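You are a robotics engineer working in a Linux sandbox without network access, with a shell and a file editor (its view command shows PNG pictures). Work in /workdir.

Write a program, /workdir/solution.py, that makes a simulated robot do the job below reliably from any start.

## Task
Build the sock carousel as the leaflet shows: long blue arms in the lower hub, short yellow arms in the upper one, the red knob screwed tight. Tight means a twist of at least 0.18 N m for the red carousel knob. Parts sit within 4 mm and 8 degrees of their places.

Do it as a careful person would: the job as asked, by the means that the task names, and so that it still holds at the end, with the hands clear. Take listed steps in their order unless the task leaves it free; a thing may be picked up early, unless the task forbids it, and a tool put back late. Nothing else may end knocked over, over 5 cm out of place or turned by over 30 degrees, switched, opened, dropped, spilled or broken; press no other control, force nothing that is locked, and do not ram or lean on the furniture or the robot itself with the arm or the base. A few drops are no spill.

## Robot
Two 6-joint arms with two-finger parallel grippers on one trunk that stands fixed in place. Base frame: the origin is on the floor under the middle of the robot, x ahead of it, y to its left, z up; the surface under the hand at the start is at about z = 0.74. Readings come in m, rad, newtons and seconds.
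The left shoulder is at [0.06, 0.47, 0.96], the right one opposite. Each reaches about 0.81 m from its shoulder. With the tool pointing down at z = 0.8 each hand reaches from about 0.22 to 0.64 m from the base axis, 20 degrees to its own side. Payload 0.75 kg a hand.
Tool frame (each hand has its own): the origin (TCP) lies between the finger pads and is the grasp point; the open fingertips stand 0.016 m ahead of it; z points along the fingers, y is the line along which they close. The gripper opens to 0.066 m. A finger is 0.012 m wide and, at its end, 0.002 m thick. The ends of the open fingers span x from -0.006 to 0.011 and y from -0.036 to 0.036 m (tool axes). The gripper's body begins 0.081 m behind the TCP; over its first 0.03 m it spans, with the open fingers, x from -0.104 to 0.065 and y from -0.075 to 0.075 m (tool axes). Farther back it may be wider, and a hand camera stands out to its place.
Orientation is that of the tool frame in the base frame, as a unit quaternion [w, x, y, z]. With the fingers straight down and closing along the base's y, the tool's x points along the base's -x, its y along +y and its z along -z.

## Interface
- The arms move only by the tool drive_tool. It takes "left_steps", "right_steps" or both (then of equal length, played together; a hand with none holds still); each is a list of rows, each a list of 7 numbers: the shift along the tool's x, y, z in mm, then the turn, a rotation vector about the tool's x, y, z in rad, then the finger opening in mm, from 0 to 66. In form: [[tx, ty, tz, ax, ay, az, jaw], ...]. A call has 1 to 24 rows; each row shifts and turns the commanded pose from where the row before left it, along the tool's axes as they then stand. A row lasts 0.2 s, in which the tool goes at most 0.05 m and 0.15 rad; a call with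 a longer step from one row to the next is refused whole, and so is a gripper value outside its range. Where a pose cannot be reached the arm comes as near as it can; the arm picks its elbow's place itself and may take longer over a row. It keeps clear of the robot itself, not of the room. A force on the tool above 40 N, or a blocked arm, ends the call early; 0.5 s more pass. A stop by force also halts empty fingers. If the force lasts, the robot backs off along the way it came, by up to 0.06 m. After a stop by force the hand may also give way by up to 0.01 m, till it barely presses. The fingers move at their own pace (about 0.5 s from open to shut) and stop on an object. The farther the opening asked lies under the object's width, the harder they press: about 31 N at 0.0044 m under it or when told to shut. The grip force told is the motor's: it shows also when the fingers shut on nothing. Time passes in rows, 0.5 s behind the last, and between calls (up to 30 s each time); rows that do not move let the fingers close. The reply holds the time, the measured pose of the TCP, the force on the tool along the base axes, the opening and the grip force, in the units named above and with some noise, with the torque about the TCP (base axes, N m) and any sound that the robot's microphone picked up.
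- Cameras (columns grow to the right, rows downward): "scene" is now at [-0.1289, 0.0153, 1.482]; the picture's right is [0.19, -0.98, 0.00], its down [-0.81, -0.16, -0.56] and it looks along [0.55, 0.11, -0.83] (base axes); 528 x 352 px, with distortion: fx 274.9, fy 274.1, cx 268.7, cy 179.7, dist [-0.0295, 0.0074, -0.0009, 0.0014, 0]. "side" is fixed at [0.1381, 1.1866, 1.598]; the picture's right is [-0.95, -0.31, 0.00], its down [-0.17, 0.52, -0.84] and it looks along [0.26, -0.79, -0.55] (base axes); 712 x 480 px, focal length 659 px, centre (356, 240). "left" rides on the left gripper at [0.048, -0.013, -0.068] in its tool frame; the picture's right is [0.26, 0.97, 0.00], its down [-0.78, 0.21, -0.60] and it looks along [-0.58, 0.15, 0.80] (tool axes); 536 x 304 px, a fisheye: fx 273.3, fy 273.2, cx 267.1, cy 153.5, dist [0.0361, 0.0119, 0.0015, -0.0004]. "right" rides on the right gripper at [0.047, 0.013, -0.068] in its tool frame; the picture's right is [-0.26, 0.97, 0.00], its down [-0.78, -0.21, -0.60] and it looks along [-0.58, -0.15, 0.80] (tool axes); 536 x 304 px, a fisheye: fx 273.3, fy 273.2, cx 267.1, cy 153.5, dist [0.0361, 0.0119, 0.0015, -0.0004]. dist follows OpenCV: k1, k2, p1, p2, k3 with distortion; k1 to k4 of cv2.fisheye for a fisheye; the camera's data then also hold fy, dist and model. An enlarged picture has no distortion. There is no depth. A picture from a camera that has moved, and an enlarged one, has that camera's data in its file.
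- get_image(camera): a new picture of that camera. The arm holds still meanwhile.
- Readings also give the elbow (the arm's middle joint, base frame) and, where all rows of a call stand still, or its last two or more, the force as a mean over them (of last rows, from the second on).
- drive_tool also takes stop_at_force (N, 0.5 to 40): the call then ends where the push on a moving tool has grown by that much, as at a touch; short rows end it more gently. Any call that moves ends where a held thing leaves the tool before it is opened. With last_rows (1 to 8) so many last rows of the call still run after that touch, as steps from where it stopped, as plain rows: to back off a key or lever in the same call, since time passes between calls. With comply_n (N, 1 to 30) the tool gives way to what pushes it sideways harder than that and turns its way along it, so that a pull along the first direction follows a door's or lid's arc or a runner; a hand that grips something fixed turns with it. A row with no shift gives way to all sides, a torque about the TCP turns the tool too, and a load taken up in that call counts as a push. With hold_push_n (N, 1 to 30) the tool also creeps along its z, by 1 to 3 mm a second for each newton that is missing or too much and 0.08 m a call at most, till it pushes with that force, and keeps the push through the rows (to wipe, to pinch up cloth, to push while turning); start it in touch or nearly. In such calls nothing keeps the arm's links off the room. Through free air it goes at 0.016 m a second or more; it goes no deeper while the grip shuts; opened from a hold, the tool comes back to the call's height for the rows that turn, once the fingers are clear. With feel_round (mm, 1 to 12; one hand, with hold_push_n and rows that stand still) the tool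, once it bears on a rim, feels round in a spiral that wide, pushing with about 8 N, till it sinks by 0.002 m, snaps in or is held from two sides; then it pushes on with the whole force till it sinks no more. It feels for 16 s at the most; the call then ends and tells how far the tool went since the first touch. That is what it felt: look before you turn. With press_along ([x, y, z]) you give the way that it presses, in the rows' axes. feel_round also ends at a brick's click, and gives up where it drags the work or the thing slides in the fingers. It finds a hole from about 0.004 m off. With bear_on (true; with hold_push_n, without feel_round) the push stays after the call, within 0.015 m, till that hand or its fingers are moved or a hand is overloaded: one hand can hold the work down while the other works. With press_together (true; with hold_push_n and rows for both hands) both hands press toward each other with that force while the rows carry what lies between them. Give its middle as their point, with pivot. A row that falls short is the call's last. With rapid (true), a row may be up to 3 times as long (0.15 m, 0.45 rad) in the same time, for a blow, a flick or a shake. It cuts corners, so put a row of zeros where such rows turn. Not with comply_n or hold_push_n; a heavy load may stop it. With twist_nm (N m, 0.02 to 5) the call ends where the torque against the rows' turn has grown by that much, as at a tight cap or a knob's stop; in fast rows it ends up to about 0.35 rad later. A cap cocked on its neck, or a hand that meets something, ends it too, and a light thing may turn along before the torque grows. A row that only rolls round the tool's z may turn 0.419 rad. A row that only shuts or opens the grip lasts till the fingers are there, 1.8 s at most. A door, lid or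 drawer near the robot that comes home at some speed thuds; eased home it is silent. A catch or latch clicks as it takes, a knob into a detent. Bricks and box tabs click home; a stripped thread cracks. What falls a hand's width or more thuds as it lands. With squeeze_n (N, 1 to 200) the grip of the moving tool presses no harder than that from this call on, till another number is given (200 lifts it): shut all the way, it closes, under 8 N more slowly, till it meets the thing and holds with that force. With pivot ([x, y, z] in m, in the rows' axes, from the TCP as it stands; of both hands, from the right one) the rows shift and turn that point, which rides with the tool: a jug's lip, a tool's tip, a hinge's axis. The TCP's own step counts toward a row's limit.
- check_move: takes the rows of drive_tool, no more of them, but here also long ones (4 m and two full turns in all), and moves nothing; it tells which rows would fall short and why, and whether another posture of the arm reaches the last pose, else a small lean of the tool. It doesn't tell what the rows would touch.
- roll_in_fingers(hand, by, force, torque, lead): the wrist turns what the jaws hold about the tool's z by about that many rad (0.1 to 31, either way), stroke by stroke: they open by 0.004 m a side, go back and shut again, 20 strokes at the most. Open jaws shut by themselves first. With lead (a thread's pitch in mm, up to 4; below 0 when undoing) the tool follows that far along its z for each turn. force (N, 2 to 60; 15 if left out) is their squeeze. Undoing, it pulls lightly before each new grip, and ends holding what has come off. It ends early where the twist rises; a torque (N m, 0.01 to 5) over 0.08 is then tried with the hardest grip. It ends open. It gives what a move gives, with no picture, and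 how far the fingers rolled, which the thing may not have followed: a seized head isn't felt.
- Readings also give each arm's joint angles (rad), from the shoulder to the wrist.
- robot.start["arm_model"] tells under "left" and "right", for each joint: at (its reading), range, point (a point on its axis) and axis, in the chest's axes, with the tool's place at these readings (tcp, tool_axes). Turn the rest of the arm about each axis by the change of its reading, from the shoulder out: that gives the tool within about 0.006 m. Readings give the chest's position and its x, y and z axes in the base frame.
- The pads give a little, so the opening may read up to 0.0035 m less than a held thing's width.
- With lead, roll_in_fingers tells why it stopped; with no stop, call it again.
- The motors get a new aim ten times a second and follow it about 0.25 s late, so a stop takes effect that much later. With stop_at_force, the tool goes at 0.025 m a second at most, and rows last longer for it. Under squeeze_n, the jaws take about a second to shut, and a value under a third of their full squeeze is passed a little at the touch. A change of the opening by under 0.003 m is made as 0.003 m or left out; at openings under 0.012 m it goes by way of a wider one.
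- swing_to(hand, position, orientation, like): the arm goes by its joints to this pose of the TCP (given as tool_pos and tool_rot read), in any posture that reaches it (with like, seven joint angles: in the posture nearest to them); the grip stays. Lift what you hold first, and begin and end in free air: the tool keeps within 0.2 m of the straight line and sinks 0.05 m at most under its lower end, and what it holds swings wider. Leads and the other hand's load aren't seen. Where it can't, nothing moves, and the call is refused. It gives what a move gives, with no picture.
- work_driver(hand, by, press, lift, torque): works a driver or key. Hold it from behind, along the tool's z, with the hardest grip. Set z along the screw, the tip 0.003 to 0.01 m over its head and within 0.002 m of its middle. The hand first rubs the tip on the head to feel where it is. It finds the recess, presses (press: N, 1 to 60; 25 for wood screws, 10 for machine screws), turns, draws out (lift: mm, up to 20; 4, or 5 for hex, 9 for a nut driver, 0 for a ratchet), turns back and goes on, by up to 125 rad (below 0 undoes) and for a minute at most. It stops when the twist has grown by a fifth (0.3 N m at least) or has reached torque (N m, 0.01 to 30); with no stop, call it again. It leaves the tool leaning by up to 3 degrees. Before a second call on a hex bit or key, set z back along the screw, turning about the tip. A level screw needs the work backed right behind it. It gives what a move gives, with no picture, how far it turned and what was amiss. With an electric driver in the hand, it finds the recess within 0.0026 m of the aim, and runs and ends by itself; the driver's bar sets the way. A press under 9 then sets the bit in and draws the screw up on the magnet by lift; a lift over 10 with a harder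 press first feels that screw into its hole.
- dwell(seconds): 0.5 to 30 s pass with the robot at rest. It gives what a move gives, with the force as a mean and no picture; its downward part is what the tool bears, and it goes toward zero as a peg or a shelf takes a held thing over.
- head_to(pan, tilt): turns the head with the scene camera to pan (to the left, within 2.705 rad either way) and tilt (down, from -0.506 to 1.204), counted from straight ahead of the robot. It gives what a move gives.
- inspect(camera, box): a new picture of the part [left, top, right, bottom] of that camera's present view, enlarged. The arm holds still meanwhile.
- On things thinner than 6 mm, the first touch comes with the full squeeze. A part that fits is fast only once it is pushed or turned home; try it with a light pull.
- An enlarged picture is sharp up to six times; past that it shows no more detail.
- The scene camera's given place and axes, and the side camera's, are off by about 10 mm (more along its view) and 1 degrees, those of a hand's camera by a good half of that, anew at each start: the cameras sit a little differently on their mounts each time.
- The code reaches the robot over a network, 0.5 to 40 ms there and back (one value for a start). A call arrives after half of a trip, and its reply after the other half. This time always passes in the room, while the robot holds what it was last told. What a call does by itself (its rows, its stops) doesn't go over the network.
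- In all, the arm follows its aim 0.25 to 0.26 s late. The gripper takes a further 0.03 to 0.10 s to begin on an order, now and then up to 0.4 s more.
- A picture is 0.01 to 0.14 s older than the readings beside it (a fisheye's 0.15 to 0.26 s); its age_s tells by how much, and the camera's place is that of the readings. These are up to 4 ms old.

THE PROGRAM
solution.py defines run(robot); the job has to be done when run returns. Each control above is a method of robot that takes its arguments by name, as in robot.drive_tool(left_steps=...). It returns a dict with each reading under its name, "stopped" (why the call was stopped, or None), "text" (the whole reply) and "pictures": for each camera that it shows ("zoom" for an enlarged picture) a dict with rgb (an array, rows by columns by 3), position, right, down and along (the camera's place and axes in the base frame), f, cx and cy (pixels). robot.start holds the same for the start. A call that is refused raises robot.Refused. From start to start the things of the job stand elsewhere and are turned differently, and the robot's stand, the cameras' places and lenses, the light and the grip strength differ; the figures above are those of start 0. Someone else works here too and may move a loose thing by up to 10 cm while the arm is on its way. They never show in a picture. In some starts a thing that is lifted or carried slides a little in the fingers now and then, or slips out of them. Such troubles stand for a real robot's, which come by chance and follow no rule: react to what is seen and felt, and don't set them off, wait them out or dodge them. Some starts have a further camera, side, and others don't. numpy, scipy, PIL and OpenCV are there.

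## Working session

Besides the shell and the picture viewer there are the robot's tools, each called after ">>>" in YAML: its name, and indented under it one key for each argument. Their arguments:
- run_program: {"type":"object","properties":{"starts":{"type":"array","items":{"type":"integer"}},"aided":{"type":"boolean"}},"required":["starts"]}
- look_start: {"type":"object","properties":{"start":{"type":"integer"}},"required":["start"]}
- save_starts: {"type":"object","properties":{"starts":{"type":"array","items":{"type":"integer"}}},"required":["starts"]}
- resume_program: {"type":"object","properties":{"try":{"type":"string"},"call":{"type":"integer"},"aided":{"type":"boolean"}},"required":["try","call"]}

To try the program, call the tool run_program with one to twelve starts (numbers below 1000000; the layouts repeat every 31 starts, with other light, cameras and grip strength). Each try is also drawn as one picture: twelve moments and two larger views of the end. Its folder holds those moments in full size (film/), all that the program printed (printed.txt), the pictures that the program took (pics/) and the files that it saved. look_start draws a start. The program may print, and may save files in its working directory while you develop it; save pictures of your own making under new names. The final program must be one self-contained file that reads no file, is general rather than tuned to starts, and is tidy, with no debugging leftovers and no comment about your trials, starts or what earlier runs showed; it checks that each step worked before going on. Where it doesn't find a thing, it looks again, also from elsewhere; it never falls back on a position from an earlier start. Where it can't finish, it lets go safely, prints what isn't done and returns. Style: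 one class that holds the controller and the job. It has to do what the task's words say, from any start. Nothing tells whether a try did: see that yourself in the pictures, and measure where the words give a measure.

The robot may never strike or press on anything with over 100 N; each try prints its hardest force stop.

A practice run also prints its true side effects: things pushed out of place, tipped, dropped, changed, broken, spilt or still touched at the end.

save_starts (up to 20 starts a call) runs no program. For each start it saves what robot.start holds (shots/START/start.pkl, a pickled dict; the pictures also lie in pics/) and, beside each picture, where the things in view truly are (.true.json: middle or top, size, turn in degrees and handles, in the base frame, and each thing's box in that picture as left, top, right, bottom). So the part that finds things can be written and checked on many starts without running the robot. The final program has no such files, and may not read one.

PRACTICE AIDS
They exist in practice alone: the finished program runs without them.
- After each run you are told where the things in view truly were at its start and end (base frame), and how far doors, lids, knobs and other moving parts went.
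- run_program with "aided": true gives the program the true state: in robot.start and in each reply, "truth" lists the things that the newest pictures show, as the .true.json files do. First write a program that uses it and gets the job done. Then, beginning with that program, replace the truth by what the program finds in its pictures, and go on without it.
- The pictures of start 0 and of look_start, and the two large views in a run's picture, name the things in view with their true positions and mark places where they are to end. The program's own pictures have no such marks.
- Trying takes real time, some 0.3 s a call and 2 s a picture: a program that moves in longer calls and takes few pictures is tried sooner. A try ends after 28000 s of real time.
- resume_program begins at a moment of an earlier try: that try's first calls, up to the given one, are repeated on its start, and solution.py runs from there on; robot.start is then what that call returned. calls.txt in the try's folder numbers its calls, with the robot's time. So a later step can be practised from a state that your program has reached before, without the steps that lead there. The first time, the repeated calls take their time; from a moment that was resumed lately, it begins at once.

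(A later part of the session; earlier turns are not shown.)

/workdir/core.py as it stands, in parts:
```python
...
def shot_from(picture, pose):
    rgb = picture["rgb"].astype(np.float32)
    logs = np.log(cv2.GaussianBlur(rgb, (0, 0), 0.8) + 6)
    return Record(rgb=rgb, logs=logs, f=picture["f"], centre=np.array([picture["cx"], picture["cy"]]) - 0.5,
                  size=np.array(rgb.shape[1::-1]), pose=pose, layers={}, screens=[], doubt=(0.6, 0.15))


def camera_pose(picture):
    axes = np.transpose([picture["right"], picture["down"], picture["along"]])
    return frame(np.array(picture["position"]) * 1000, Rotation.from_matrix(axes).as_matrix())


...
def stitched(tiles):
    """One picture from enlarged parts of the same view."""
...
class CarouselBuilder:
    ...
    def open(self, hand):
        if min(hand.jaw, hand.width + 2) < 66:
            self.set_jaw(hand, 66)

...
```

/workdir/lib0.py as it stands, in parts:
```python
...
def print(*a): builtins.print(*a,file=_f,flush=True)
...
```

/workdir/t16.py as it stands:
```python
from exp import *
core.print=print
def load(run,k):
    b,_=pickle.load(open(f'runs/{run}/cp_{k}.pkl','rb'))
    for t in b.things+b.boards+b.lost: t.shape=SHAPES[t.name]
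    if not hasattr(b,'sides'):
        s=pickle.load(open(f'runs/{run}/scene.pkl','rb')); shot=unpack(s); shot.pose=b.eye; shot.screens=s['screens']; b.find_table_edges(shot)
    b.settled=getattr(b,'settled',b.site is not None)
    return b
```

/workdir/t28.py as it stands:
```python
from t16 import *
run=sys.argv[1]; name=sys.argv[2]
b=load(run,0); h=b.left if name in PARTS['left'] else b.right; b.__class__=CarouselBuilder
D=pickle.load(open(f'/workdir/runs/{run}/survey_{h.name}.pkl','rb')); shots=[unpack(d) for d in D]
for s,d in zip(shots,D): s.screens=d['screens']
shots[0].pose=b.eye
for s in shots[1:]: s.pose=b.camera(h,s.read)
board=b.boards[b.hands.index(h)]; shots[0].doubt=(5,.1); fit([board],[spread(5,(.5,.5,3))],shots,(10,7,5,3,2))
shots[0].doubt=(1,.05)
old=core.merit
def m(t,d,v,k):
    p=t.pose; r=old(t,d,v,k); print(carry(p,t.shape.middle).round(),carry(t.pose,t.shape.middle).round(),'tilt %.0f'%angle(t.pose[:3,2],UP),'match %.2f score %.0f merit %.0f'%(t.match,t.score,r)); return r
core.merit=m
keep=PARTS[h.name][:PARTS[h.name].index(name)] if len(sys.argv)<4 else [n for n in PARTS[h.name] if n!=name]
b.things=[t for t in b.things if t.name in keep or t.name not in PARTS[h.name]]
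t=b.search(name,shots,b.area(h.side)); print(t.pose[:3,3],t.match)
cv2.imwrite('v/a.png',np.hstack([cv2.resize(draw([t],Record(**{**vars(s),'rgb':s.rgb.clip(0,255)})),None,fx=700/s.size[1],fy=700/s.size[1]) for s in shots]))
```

```bash
cd /workdir && cat > tiles.py <<'EOF'
import json,glob
from core import *
def groups(run):
    G=[];last=None;ln=-9
    for f in sorted(glob.glob(f'/workdir/runs/{run}/pics/*_zoom.json'),key=lambda f:int(f.split('/')[-1].split('_')[0])):
        n=int(f.split('/')[-1].split('_')[0]); d=json.load(open(f)); p=np.array(d['position'])
        if last is None or n!=ln+1 or norm(p-last)>.002: G.append([])
        G[-1].append(f); last=p; ln=n
    return G
def picture(fs):
    T=[]
    for f in fs:
        d=json.load(open(f)); d['rgb']=cv2.imread(f.replace('.json','.png'))[...,::-1]; T.append(d)
    return stitched(T)
EOF
python3 - <<'EOF'
s=open('/workdir/t28.py').read()
s=s.replace("shots[0].pose=b.eye\n","""import tiles
G=tiles.groups(run); ns=sorted(int(f[:3]) for f in os.listdir(f'runs/{run}') if f.endswith('survey.jpg')); ns=ns[:3] if h is b.left else ns[-3:]
for s,n in zip(shots,ns):
    u=shot_from(tiles.picture(G[n-1]),s.pose); assert (u.size==s.size).all(); s.rgb,s.logs=u.rgb,u.logs; print(s.rgb.max())
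shots[0].pose=b.eye
""")
open('/workdir/t28.py','w').write(s)
EOF
OMP_NUM_THREADS=1 python3 t28.py 029_start82 post
```

```text
255.0909
269.02722
274.8446
[584. 640. 790.] [582. 640. 790.] tilt 0 match 0.08 score -37 merit -37
[584. 640. 790.] [582. 638. 790.] tilt 1 match 0.08 score -38 merit -38
[535. 248. 786.] [535. 247. 785.] tilt 0 match 0.13 score -118 merit -180
[535. 248. 786.] [535. 247. 784.] tilt 2 match 0.15 score -100 merit -170
[760. 517. 778.] [760. 518. 778.] tilt 0 match 0.07 score -176 merit -176
[760. 517. 778.] [759. 517. 778.] tilt 2 match 0.07 score -176 merit -176
[460. 653. 764.] [460. 653. 764.] tilt 90 match 0.00 score -31 merit -31
[460. 653. 764.] [460. 653. 764.] tilt 90 match 0.00 score -31 merit -31
[595. 308. 748.] [593. 308. 750.] tilt 90 match -0.08 score 10 merit -307
[595. 308. 748.] [594. 307. 749.] tilt 90 match -0.04 score 18 merit -298
[373. 597. 756.] [375. 598. 755.] tilt 90 match 0.04 score -100 merit -100
[373. 597. 756.] [371. 595. 758.] tilt 82 match 0.20 score -53 merit -53
[411. 430. 748.] [412. 430. 748.] tilt 90 match 0.52 score 11 merit 11
[411. 430. 748.] [412. 430. 748.] tilt 91 match 0.52 score 7 merit 7
[411. 391. 748.] [412. 390. 749.] tilt 90 match 0.52 score 11 merit 11
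[411. 391. 748.] [412. 390. 749.] tilt 90 match 0.57 score 30 merit 30
[473. 429. 764.] [473. 429. 766.] tilt 90 match -0.60 score -68 merit -503
[473. 429. 764.] [473. 429. 766.] tilt 91 match -0.60 score -67 merit -503
[779. 377. 778.] [777. 376. 774.] tilt 0 match 0.23 score -46 merit -46
[779. 377. 778.] [776. 377. 774.] tilt 3 match 0.25 score -43 merit -43
[509. 519. 774.] [509. 518. 777.] tilt 0 match 0.64 score 54 merit 54
[509. 519. 774.] [509. 518. 777.] tilt 0 match 0.65 score 55 merit 55
[415. 305. 790.] [413. 304. 789.] tilt 0 match 0.22 score -75 merit -75
[415. 305. 790.] [413. 304. 789.] tilt 1 match 0.20 score -79 merit -79
[584. 358. 764.] [584. 356. 763.] tilt 90 match 0.03 score -20 merit -224
[584. 358. 764.] [584. 356. 763.] tilt 91 match 0.05 score -14 merit -218
[402. 441. 748.] [403. 441. 747.] tilt 90 match 0.52 score 8 merit 8
[402. 441. 748.] [403. 441. 748.] tilt 91 match 0.54 score 20 merit 20
[651. 348. 756.] [651. 349. 755.] tilt 90 match 0.04 score -48 merit -203
[651. 348. 756.] [651. 349. 754.] tilt 88 match 0.07 score -29 merit -193
[412. 430. 748.] [412. 430. 748.] tilt 90 match 0.51 score 7 merit 7
[412. 430. 748.] [412. 430. 748.] tilt 91 match 0.53 score 12 merit 12
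[412. 387. 748.] [412. 388. 750.] tilt 90 match 0.56 score 27 merit 27
[412. 387. 748.] [412. 388. 750.] tilt 90 match 0.55 score 23 merit 23
[685. 459. 760.] [686. 458. 757.] tilt 89 match 0.42 score -42 merit -42
[685. 459. 760.] [686. 458. 757.] tilt 88 match 0.43 score -35 merit -35
[600. 374. 786.] [600. 374. 784.] tilt 0 match -0.12 score -80 merit -315
[600. 374. 786.] [600. 376. 785.] tilt 2 match -0.18 score -104 merit -346
[595. 337. 782.] [594. 338. 782.] tilt 0 match -0.13 score -76 merit -313
[595. 337. 782.] [594. 338. 783.] tilt 1 match -0.16 score -88 merit -325
[598. 356. 782.] [597. 356. 781.] tilt 0 match -0.09 score -74 merit -294
[598. 356. 782.] [598. 356. 782.] tilt 1 match -0.09 score -72 merit -291
[458. 657. 756.] [458. 657. 756.] tilt 90 match 0.00 score -29 merit -29
[458. 657. 756.] [458. 657. 756.] tilt 90 match 0.00 score -29 merit -29
[557. 606. 756.] [558. 606. 755.] tilt 90 match 0.03 score -159 merit -159
[557. 606. 756.] [558. 605. 755.] tilt 90 match 0.04 score -155 merit -155
[777. 400. 756.] [776. 400. 759.] tilt 90 match 0.09 score -106 merit -106
[777. 400. 756.] [776. 400. 753.] tilt 92 match 0.07 score -120 merit -120
[419. 438. 759.] [419. 436. 763.] tilt 90 match 0.67 score 87 merit 87
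[419. 438. 759.] [419. 436. 762.] tilt 90 match 0.67 score 85 merit 85
[690. 459. 755.] [692. 458. 752.] tilt 90 match 0.45 score -21 merit -21
[690. 459. 755.] [691. 459. 753.] tilt 90 match 0.34 score -73 merit -73
[413. 389. 751.] [412. 389. 750.] tilt 90 match 0.54 score 21 merit 21
[413. 389. 751.] [412. 389. 749.] tilt 90 match 0.50 score -1 merit -1
[760. 514. 778.] [761. 516. 777.] tilt 0 match 0.07 score -183 merit -183
[760. 514. 778.] [760. 516. 775.] tilt 6 match 0.11 score -175 merit -175
[507. 518. 774.] [509. 518. 777.] tilt 0 match 0.65 score 56 merit 56
[507. 518. 774.] [509. 518. 777.] tilt 0 match 0.65 score 57 merit 57
[763. 474. 774.] [763. 474. 774.] tilt 0 match 0.17 score -176 merit -176
[763. 474. 774.] [762. 474. 773.] tilt 2 match 0.18 score -170 merit -170
[388. 341. 748.] [389. 340. 747.] tilt 90 match 0.09 score -191 merit -191
[388. 341. 748.] [389. 341. 748.] tilt 91 match 0.11 score -169 merit -169
[368. 382. 756.] [369. 386. 755.] tilt 90 match 0.32 score -84 merit -84
[368. 382. 756.] [369. 385. 755.] tilt 91 match 0.32 score -86 merit -86
[611. 636. 756.] [609. 636. 756.] tilt 90 match 0.11 score -96 merit -96
[611. 636. 756.] [611. 634. 756.] tilt 89 match 0.09 score -104 merit -104
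[419. 436. 762.] [419. 436. 764.] tilt 90 match 0.66 score 81 merit 81
[419. 436. 762.] [419. 436. 764.] tilt 90 match 0.66 score 84 merit 84
[695. 466. 751.] [697. 464. 746.] tilt 89 match 0.58 score 31 merit 31
[695. 466. 751.] [697. 463. 747.] tilt 94 match 0.55 score 20 merit 20
[411. 400. 751.] [412. 400. 749.] tilt 90 match 0.57 score 33 merit 33
[411. 400. 751.] [412. 400. 748.] tilt 91 match 0.55 score 24 merit 24
[418.71 398.63 763.53] 0.6710081287458831
```

```bash
cd /workdir && du -sh runs; df -h . | tail -1; ls -d runs/02[6-9]*/pics | wc -l; grep -h -E "post [0-9]|post e" runs/027_start49/log.txt | cut -c1-200 | head; grep -h -o -E "(post|spool) e[0-9]+ dy[-0-9]+ dt[-0-9]+ m[0-9.]+" runs/02[6-9]*/log.txt | sort | awk '{printf "%s:%s:%s:%s ",substr($1,1,1),$2,$4,$5}'; echo; grep -h -E "examine [0-9]+ (post|spool)" runs/02[6-9]*/log.txt | awk '{printf "%s:%s:%s ",substr($3,1,1),$4,$NF}'
```

```text
7.4G	runs
/dev/vda        252G  9.1G   73G  12% /
28
fine foot e9 dy0 dt0 m0.70; blue hub e12 dy0 dt1 m0.89; knob m0.89; post e13 dy0 dt-1 m0.84; blue arm e14 dy-1 dt1 m0.92; blue arm e14 dy-1 dt3 m0.89; blue arm e16 dy-1 dt5 m0.84; blue arm e14 dy-1 dt
 examine 31 post 0.97 [465.  461.4 749.8] hd 8 tilt 90
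 locate 33 post 0.98 165 [465.11 460.43 749.84] [-0.   -0.01 -0.92 -0.02  0.    0.  ]
 height 38 post 5.1 [0.69 0.78] cam [-2.3 -0.3  2.4]
 height 39 post 0.3 [0.76 0.82] cam [-0.9 -1.  -0.4]
p:e12:dt0:m0.86 p:e13:dt-1:m0.84 p:e13:dt0:m0.89 p:e130:dt93:m0.53 p:e142:dt93:m0.75 p:e15:dt0:m0.74 p:e15:dt0:m0.88 p:e15:dt1:m0.73 p:e15:dt1:m0.90 p:e16:dt0:m0.71 p:e17:dt0:m1.00 p:e183:dt92:m0.74 p:e19:dt0:m0.84 p:e22:dt1:m0.93 p:e25:dt1:m0.82 p:e25:dt1:m0.96 p:e26:dt0:m0.96 p:e29:dt1:m0.92 p:e29:dt1:m0.98 p:e4:dt0:m0.68 p:e4:dt0:m0.84 p:e5:dt0:m0.74 p:e5:dt0:m0.75 p:e5:dt0:m0.90 p:e5:dt1:m0.75 p:e6:dt0:m0.78 p:e7:dt0:m0.72 p:e7:dt0:m0.74 p:e7:dt0:m0.82 p:e7:dt0:m0.85 p:e7:dt0:m0.85 p:e8:dt0:m0.89 p:e8:dt1:m0.73 p:e9:dt0:m0.82 p:e9:dt0:m0.85 s:e11:dt1:m0.87 s:e11:dt1:m0.89 s:e18:dt0:m0.90 s:e21:dt0:m0.93 s:e29:dt1:m0.90 s:e31:dt1:m0.93 s:e33:dt1:m0.92 s:e4:dt0:m0.83 s:e4:dt1:m0.84 s:e4:dt1:m0.86 s:e5:dt0:m0.77 s:e5:dt0:m0.84 s:e5:dt1:m0.81 s:e55:dt0:m0.70 s:e6:dt1:m0.84 s:e6:dt1:m0.86 s:e7:dt0:m0.79 s:e7:dt0:m0.83 s:e7:dt1:m0.84 s:e8:dt0:m0.87 s:e8:dt1:m0.82 s:e8:dt1:m0.89 
s:0.92:0 p:0.98:0 s:0.88:0 s:0.94:0 p:0.89:1 p:0.94:1 s:0.89:0 p:0.97:90 s:0.83:0 p:0.98:1 s:0.94:0 p:0.87:0 s:0.94:0 p:0.97:0 s:0.94:0 p:0.96:0 s:0.88:0 p:0.90:0 s:0.90:0 p:0.95:0 s:0.91:0 p:0.92:1 s:0.90:0 p:0.82:0 s:0.95:0 p:0.99:0 s:0.94:0 p:0.98:1 s:0.93:0 p:0.92:0 s:0.85:0 s:0.92:0 p:0.92:0 p:0.99:0 s:0.89:1 s:0.94:1 p:0.98:0 s:0.92:1 s:0.94:0 p:0.92:0 s:0.91:0 p:0.92:0 s:0.89:0 p:0.97:0 s:0.87:0 p:0.90:0 s:0.89:0 p:0.63:89 p:0.61:89 p:0.64:88 p:0.65:90 p:0.72:89 s:0.91:0 p:0.94:0 s:0.14:108 s:0.64:110 s:0.88:0 s:0.89:0 p:0.98:0 s:0.83:0 p:0.93:0 s:0.89:0 p:0.96:0 s:0.86:0 
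```

```bash
cd /workdir && wc -l src/*.py && cat src/60_finding.py
```

```text
   190 src/10_geometry.py
    63 src/20_shapes.py
   182 src/25_models.py
   271 src/30_vision.py
    20 src/32_mosaic.py
   148 src/35_search.py
   306 src/40_motion.py
    81 src/50_looking.py
    66 src/55_calibrating.py
   194 src/60_finding.py
   330 src/70_handling.py
   435 src/75_placing.py
   206 src/80_arms.py
    94 src/90_job.py
  2586 total

    # ------------------------------------------------------------------------ finding

    def seat_on_floor(self, thing, eye):
        """Slides a thing along the line of sight till it rests on the table, a board or a rack."""
        for _ in range(2):
            points = carry(thing.pose, thing.shape.points)
            drop = (points[:, 2] - self.floor(points)).min()
            if thing.shape.kind == "arm" and thing.pose[2, 2] > 0.9 and any(self.on_rack(thing, board) for board in self.boards):
                drop = thing.pose[2, 3] - TABLE - RAIL_TOP
            ray = points.mean(0) - eye
            thing.pose = at(*-ray * drop / ray[2]) @ thing.pose

    def on_rack(self, arm, board):
        x, y, _ = carry(inv(board.pose) @ arm.pose, [(0, 0, 0), (arm.shape.end, 0, 0)]).T
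        return x.min() < 21 and x.max() > 63 and abs(y.mean()) < 100

    def search(self, name, shots, region):
        """The pose in which a thing that is not yet known fits the pictures best."""
        model, known = SHAPES[name], screens_of(self.things + self.boards)
        masks, found = [unexplained(shot, self.things) for shot in shots], []
        views = [Record(**{**vars(shot), "screens": shot.screens + known}) for shot in shots]
        shifts = np.vstack([grid(9, 3) + (0, 0, z) for z in ((-4, 0, 4) if len(shots) > 1 else (0,))])
        doubts = [spread((8, 8, 2), (0.2, 0.2, 3))] if model.kind in ("board", "foot") else [spread(5, 0.7), spread(5, 8)]
        groups = [slice(None)] + [slice(k, k + 1) for k in range(len(shots)) if len(shots) > 1]
        for group, sign in itertools.product(groups, signs(model)):
            for blob in blobs(shots[group], masks[group], sign, region, sign.count):
                trials = [Record(name=name, shape=model, pose=blob @ pose, fitted=False, task=None, arms={}, proud=0)
                          for pose in sign.poses]
                for trial in trials:
                    if len(shots[group]) == 1 and model.kind != "board":
                        self.seat_on_floor(trial, shots[group][0].pose[:3, 3])
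                    scores = slide(trial, views, shifts, 2.5)
                    trial.pose, trial.score = at(*shifts[scores.argmax()]) @ trial.pose, scores.max()
                for trial, doubt in itertools.product(sorted(trials, key=lambda trial: -trial.score)[:4], doubts):
                    found.append(Record(**vars(trial)))
                    found[-1].merit = merit(found[-1], doubt, views, masks) * sign.trust
                    if not self.on_table(carry(found[-1].pose, model.middle), 5):
                        found[-1].merit, found[-1].match = -np.inf, 0
                best = max(found, key=lambda trial: trial.merit)
                if best.match > 0.7:
                    break
            if best.match > 0.7:
                break
        best = right_way_round(best, views)
        for shot in shots:
            shot.layers.clear()
        return best

    def area(self, side):
        """Where on the table the things of a side (1 is left, 0 the middle) may be."""
        x, y = PLAN[..., 0] - self.front[0], PLAN[..., 1] - self.front[1]
        return self.on_table(PLAN, 10) & (x < np.where(np.abs(y) < 290, 400, 440)) & (y * side > 0 if side else np.abs(y) < 200)

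    def on_table(self, points, margin):
        x, y = points[..., 0], points[..., 1]
        return (x > self.front[0] + margin) & (y > self.sides[0] + 2 * margin) & (y < self.sides[1] - 2 * margin)

    def first_look(self):
        """Finds everything roughly with the scene camera."""
        self.things, self.boards, self.sightings = [], [], []
        self.note(self.robot.head_to(pan=self.daring * self.random.normal() / 200, tilt=0.87))
        self.rest()
        self.eye = camera_pose(self.robot.get_image(camera="scene")["pictures"]["scene"])
        shot = self.overview(TABLE_VIEW)
        self.boards = [self.search(hand.name + " board", [shot], self.area(hand.side)) for hand in self.hands]
        self.find_table_edges(shot)
        self.foot = self.search("foot", [shot], self.area(0))
        self.things = [self.foot]
        for hand in self.hands:
            for name in PARTS[hand.name]:
                self.things.append(self.search(name, [shot], self.area(hand.side)))
        return shot

    def find_table_edges(self, shot):
        middle = np.mean([board.pose[:3, 3] for board in self.boards], 0)
        view = plan_view([shot], [unexplained(shot, [])], "white", TABLE)
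        profile = np.median(view[:, np.abs(PLAN[0, :, 1] - middle[1]) < 420], 1)
        rises = np.flatnonzero((profile[3:] - profile[:-3] > 0.07) & (PLAN[3:, 0, 0] < middle[0] - 165))
        self.front = np.array([PLAN[rises[-1] + 1, 0, 0] if len(rises) else middle[0] - 190, middle[1], TABLE])
        profile = np.median(view[np.abs(PLAN[:, 0, 0] - self.front[0] - 210) < 190], 0)
        dark = PLAN[0, profile < -0.3, 1] - middle[1]
        self.sides = middle[1] + np.array([dark[dark < -540].max(initial=-620), dark[dark > 540].min(initial=620)])

    def calibrate_all(self, shot):
        """Calibrates both hands on the hubs and the foot, then the scene camera on the same things."""
        foot, marks = self.foot, [self.foot, self.thing("blue hub"), self.thing("yellow hub")]
        rough, key = [mark.pose[:3, 3] for mark in marks], self.foot.shape.key
        foot.place = Record(pose=foot.pose, flat=True)
        for hand, hub in zip(self.hands, marks[1:]):
            self.calibrate_on(hand, hub)
            for points, span, rise in (key[key[:, 2] < 60], 230, 50), (key[key[:, 2] > 150], 150, 30):
                view = self.look(hand, carry(foot.pose, points), span, heading(hand.shoulder - foot.pose[:3, 3]), rise, 30)
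                if view and self.locate(foot, view, 35, doubt=(8, 0.5)) > 0.5:
                    self.record(foot, view)
            self.calibrate()
            foot.pose = foot.place.pose
            self.park(hand)
        for mark in marks:
            mark.pose = mark.place.pose
        shot.pose, shot.doubt = at(*np.mean([mark.pose[:3, 3] for mark in marks] - np.array(rough), 0)) @ shot.pose, (15, 1.5)
        fit(marks, [spread(0.3, 0.1)] * 3, [shot], (20, 14, 10, 6, 4, 3, 2))
        if min(mark.match for mark in marks) < 0.5 - self.daring / 50:
            raise RuntimeError("the hands' cameras and the scene camera disagree")
        self.eye = shot.pose
        self.find_table_edges(shot)

    def thing(self, name):
        return next(thing for thing in self.things if thing.name == name)

    def loose(self, hand):
        return [thing for thing in self.things if thing.name in PARTS[hand.name] and not thing.fitted]

    def survey(self, hand):
        """Finds the board and the loose parts of a hand's side in pictures from three places."""
        board, loose = self.boards[self.hands.index(hand)], self.loose(hand)
        points = np.vstack([carry(board.pose, board.shape.solids[0].corners)]
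                           + [carry(thing.pose, thing.shape.key[:6]) for thing in loose if thing.match > 0.6])
        shots = [self.overview(points, 60)]
        shots += [self.look(hand, points, 300, bearing * hand.side, rise, 40, 170) for bearing, rise in ((180, 85), (90, 50))]
        self.interpret(hand, [shot for shot in shots if shot])
        return shots

    def interpret(self, hand, shots):
        board, loose = self.boards[self.hands.index(hand)], self.loose(hand)
        self.things = [thing for thing in self.things if thing not in loose]
        self.boards.remove(board)
        board = self.search(board.name, shots, self.area(hand.side))
        self.boards.insert(self.hands.index(hand), board)
        shots[0].doubt, flat = (5, 0.1), spread(5, (0.5, 0.5, 3))
        fit([board], [flat], shots, (10, 7, 5, 3, 2))
        shots[0].doubt = (1, 0.05)
        for thing in loose:
            self.things.append(self.search(thing.name, shots, self.area(hand.side)))
        good = [thing for thing in self.loose(hand) if thing.match > 0.5]
        fit([board, *good], [flat] + [spread(3, 3)] * len(good), shots, (5, 3, 2, 2))

    def examine(self, thing):
        """Finds a loose part afresh in two close pictures; False if it is no longer there."""
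        middle, points = carry(thing.pose, thing.shape.middle), carry(thing.pose, thing.shape.key)
        hand = self.nearest_first(thing)[0]
        home, span = heading(hand.shoulder - middle), 110 + 1.2 * thing.shape.radius
        side = home + wrap(heading(thing.pose[:3, 0]) + 90 - home, 180) if thing.shape.kind == "arm" else home
        screens = screens_of([other for other in self.things + self.boards if other is not thing])
        self.open(hand)
        shots = [self.look(hand, points, span, bearing + self.daring * self.random.normal(), rise, 25, screens=screens)
                 for bearing, rise in ((side, 42), (home, 88))]
        shots = [shot for shot in shots if shot]
        self.things.remove(thing)
        self.sag = 0
        found = self.search(thing.name, shots, norm(PLAN[..., :2] - middle[:2], axis=2) < 30) if shots else None
        self.things.append(thing)
        thing.match = found.match if found else 0
        if thing.match > 0.55:
            thing.pose = found.pose
        return thing.match > 0.55

    def views_of_table(self):
        """Sets of pictures that together show the whole table, with the region that each is good for."""
        yield [self.overview(TABLE_VIEW)], self.area(1) | self.area(0) | self.area(-1)
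        for hand, y in (self.left, 330), (self.right, -330), (self.left, 110), (self.right, -110):
            middle = self.front + (170, y, 0)
            points = block((-150, 150), (-130, 130), (0,)) + middle
            shots = [self.look(hand, points, 300, bearing * hand.side, rise, 40, 170) for bearing, rise in ((180, 85), (90, 50))]
            self.park(hand)
            if any(shots):
                yield list(filter(None, shots)), (np.abs(PLAN - middle)[..., :2] < 190).all(-1) & self.on_table(PLAN, 10)

    def found_on_table(self, thing):
        """Looks all over the table for a lost part."""
        for hand in self.hands:
            self.park(hand)
        for shots, region in self.views_of_table():
            found = self.search(thing.name, shots, region)
            if found.match > 0.5:
                thing.pose = found.pose
                self.things.append(thing)
                there = self.examine(thing)
                self.things.remove(thing)
                if there:
                    return True
        return False

    def find_again(self, thing):
        """Looks for a lost part in the place it was being fitted to, then all over the table, then there again."""
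        if not (thing.task and self.confirm(thing)):
            if self.found_on_table(thing):
                thing.task = None
            elif not (thing.task and self.confirm(thing)):
                raise RuntimeError("the %s is nowhere to be seen" % thing.name)
        self.lost.remove(thing)
        self.things.append(thing)
        if thing.fitted:
            self.restack(self.foot)
```

```bash
cd /workdir && cat src/35_search.py && cat t28.py
```

```text
# ---------------------------------------------------------------------------- searching

PLAN = np.dstack([*np.mgrid[250:820:2.0, -620:700:2.0], np.zeros((285, 660))])


def silhouette(shot, screens):
    mask = np.zeros(shot.size[::-1], np.float32)
    for pose, piece, _ in screens:
        corners = carry(pose, piece.corners)
        if carry(inv(shot.pose), corners)[:, 2].min() > 10:
            hull = cv2.convexHull(np.clip(pixels(shot, corners) * 16, -1e5, 1e5).astype(np.int32))
            cv2.fillConvexPoly(mask, hull, 1, shift=4)
    return mask


def unexplained(shot, things):
    """1 where a picture shows neither the robot nor one of the things."""
    mask = (shot.rgb.max(2) > 0) * (1 - silhouette(shot, shot.screens + screens_of(things)))
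    return cv2.erode(mask, np.ones((5, 5)), borderValue=0)


def merit(thing, doubt, shots, masks):
    """Fits a thing, and tells how much of the pictures it then explains."""
    model, shots = thing.shape, [Record(**vars(shot)) for shot in shots]
    fit([thing], [doubt], shots, (10, 7, 5, 3, 2))
    if model.kind in ("board", "foot"):
        return thing.score
    area, tint = 1e-9, 0
    for shot, mask in zip(shots, masks):
        covers = (mask * silhouette(shot, screens_of([thing])[:model.shown])) > 0
        grain = (norm((thing.pose - shot.pose)[:3, 3]) / shot.f) ** 2
        area += covers.sum() * grain
        tint += np.minimum(layer(shot, model.colour or "tinted")[covers], 0.6).sum() * grain
    if model.colour:
        return (tint - 0.15 * area) * thing.match
    wrong = max(tint / area - 0.3, 0) * 3
    thing.match -= wrong
    return thing.score - 500 * wrong


def tenon_shown(arm, shots):
    """How much the pictures speak for (below 0: against) an arm's tenon being where its pose has it."""
    points, colour, total = carry(arm.pose, block((-2, 2), (0,), range(-5, -18, -3))), arm.shape.colour, 0
    for shot in shots:
        spots = pixels(shot, points)
        seen = inside(shot, spots) & (sample(shot.rgb, spots[None])[0].max(1) > 0)
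        seen &= ~covered(shot.pose[:3, 3], points, shot.screens + screens_of([arm])[:1], colour)
        total += (np.minimum(sample(layer(shot, colour), spots[None])[0], 0.5) - 0.25)[seen].sum()
    return total


def same_bar(arm, turn, roll):
    """The pose of an arm whose bar lies in the same place, turned end for end or rolled."""
    bar = at(arm.shape.end / 2 - 2.6, 0, 4.7)
    return arm.pose @ bar @ rz(turn) @ rx(roll) @ inv(bar)


def refitted(thing, pose, shots):
    """A copy of a thing, fitted to the pictures from a pose on."""
    trial, views = Record(**{**vars(thing), "pose": pose}), [Record(**vars(shot)) for shot in shots]
    arm = thing.shape.kind == "arm"
    fit([trial], [spread(3, (8, 2, 2) if arm else 4)], views, (10, 7, 5, 3, 2))
    trial.merit = 8 * trial.match + (tenon_shown(trial, views) if arm else 0)
    return trial


def right_way_round(thing, shots):
    """Of all ways in which a thing can fill about the same room, the one that the pictures bear out best."""
    if thing.shape.kind == "knob":
        middle = at(*thing.shape.middle)
        poses = thing.pose, thing.pose @ middle @ rx(180) @ inv(middle)
        return max((refitted(thing, pose, shots) for pose in poses), key=lambda trial: trial.merit)
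    if thing.shape.kind == "arm":
        poses = [same_bar(thing, turn, roll) for turn, roll in itertools.product((0, 180), (0, 90, 180, 270))]
        best = max((refitted(thing, pose, shots) for pose in poses), key=lambda trial: trial.merit)
        rolled = [refitted(best, same_bar(best, 0, roll), shots) for roll in (-10, 10)]
        return max([best, *rolled], key=lambda trial: trial.match + 0.03 * (trial is best))
    return thing


def plan_view(shots, masks, name, z, pale=False):
    """The mean of the pictures' layers as they would look from straight above if all lay at one height."""
    total, count = 0, 0.5
    for shot, mask in zip(shots, masks):
        spots = pixels(shot, PLAN + z * UP)
        seen, view = sample(mask, spots), sample(layer(shot, name, 1), spots)
        seen *= 1 - sample(layer(shot, "tinted"), spots) * pale
        usual = 0 if name in COLOURS else np.median(view[seen > 0.5])
        total, count = total + seen * (view - usual), count + seen
    return np.float32(total / count)


def stencil(length, width, rounding, rim, turn):
    """A filter for a rounded rectangle against the rim round it."""
    steps = np.arange(-(np.hypot(length, width) // 4 + rim), np.hypot(length, width) // 4 + rim + 1) * 2
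    local = np.abs(carry(rz(-turn), block(steps, steps, (0,)))[:, :2]) - (length / 2, width / 2) + rounding
    outside = norm(np.maximum(local, 0), axis=1) + np.minimum(local.max(1), 0) - rounding
    body, ring_round = np.clip(0.5 - outside / 2, 0, 1), np.clip(rim / 2 + 0.5 - np.abs(outside - 1 - rim / 2), 0, 1)
    return np.float32(body / body.sum() - ring_round / ring_round.sum()).reshape(len(steps), -1)


def blobs(shots, masks, sign, region, count):
    """The poses in a region at which the pictures show a sign most clearly."""
    best, poses = np.full(PLAN.shape[:2], -np.inf), np.zeros((*PLAN.shape[:2], 2))
    filters = [sign.polarity * stencil(*sign.outline, turn) for turn in sign.turns]
    for z in sign.heights:
        view = plan_view(shots, masks, sign.layer, TABLE + z, sign.pale)
        for turn, kernel in zip(sign.turns, filters):
            response = cv2.filter2D(view, -1, kernel)
            poses[response > best] = TABLE + z, turn
            best = np.maximum(best, response)
    best[~region], found = -np.inf, []
    for _ in range(count):
        index = np.unravel_index(best.argmax(), best.shape)
        found.append(at(*PLAN[index][:2], poses[index][0]) @ rz(poses[index][1]))
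        best[(np.abs(carry(inv(found[-1]), PLAN)[..., :2]) < np.array(sign.outline[:2]) / 2 + 10).all(-1)] = -np.inf
    return found


def signs(model):
    """What gives a thing away from above, with the poses that it may then have; the usual ones come first."""
    def sign(name, outline, heights, anchor, rests=(np.eye(4),), turns=(0,), polarity=1, count=2, trust=1.0):
        return Record(layer=name, outline=outline, heights=heights, turns=turns, polarity=polarity, count=count, trust=trust,
                      poses=[rest @ at(*-np.array(anchor)) for rest in rests], pale=name == "light" and polarity > 0)

    if model.kind == "board":
        return [sign("wood", (260, 250, 0, 16), [8], 8 * UP, turns=range(-15, 16, 3), count=1)]
    if model.kind == "foot":
        return [sign("light", (150, 150, 75, 20), [10], 10 * UP, polarity=-1)]
    if model.kind == "arm":
        rests = [rz(turn) @ rx(roll) for turn in (0, 180) for roll in (0, 90, -90, 180)]
        return [sign(model.colour, (model.end + 5, 10, 0, 8), [8, 20, 32, 41], (model.end / 2 - 2.6, 0, 4.7), rests,
                     range(0, 180, 4), count=3)]
    fallen = [ry(180)] + [rz(turn) @ ry(SIDE_TILTS[model.kind]) for turn in range(0, 360, 30)]
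    if model.colour:
        width = max(HOLDS[model.kind].values())
        rests = [rz(turn) for turn in (range(0, 72, 9) if model.kind == "hub" else (0,))]
        return [sign(model.colour, (width, width, width / 2, 10), [20], 16 * UP, rests),
                sign(model.colour, (width, width, width / 2, 10), [20], model.middle, fallen, count=1, trust=0.7)]
    found = [sign("white", (10, 10, 5, 5), model.height + np.array([0, 8]), model.height * UP, polarity=-1, count=3)]
    for name, polarity in ("light", 1), ("tinted", -1):
        if model.kind == "post":
            found.append(sign(name, (75, 22, 0, 10), [12, 20], model.middle, [ry(-90)], range(-90, 90, 10), polarity, 3))
        else:
            found.append(sign(name, (46, 46, 23, 10), [24], model.middle, fallen, polarity=polarity))
    return found
from t16 import *
run=sys.argv[1]; name=sys.argv[2]
b=load(run,0); h=b.left if name in PARTS['left'] else b.right; b.__class__=CarouselBuilder
D=pickle.load(open(f'/workdir/runs/{run}/survey_{h.name}.pkl','rb')); shots=[unpack(d) for d in D]
for s,d in zip(shots,D): s.screens=d['screens']
import tiles
G=tiles.groups(run); ns=sorted(int(f[:3]) for f in os.listdir(f'runs/{run}') if f.endswith('survey.jpg')); ns=ns[:3] if h is b.left else ns[-3:]
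for s,n in zip(shots,ns):
    u=shot_from(tiles.picture(G[n-1]),s.pose); assert (u.size==s.size).all(); s.rgb,s.logs=u.rgb,u.logs; print(s.rgb.max())
shots[0].pose=b.eye
for s in shots[1:]: s.pose=b.camera(h,s.read)
board=b.boards[b.hands.index(h)]; shots[0].doubt=(5,.1); fit([board],[spread(5,(.5,.5,3))],shots,(10,7,5,3,2))
shots[0].doubt=(1,.05)
old=core.merit
def m(t,d,v,k):
    p=t.pose; r=old(t,d,v,k); print(carry(p,t.shape.middle).round(),carry(t.pose,t.shape.middle).round(),'tilt %.0f'%angle(t.pose[:3,2],UP),'match %.2f score %.0f merit %.0f'%(t.match,t.score,r)); return r
core.merit=m
keep=PARTS[h.name][:PARTS[h.name].index(name)] if len(sys.argv)<4 else [n for n in PARTS[h.name] if n!=name]
b.things=[t for t in b.things if t.name in keep or t.name not in PARTS[h.name]]
t=b.search(name,shots,b.area(h.side)); print(t.pose[:3,3],t.match)
cv2.imwrite('v/a.png',np.hstack([cv2.resize(draw([t],Record(**{**vars(s),'rgb':s.rgb.clip(0,255)})),None,fx=700/s.size[1],fy=700/s.size[1]) for s in shots]))
```

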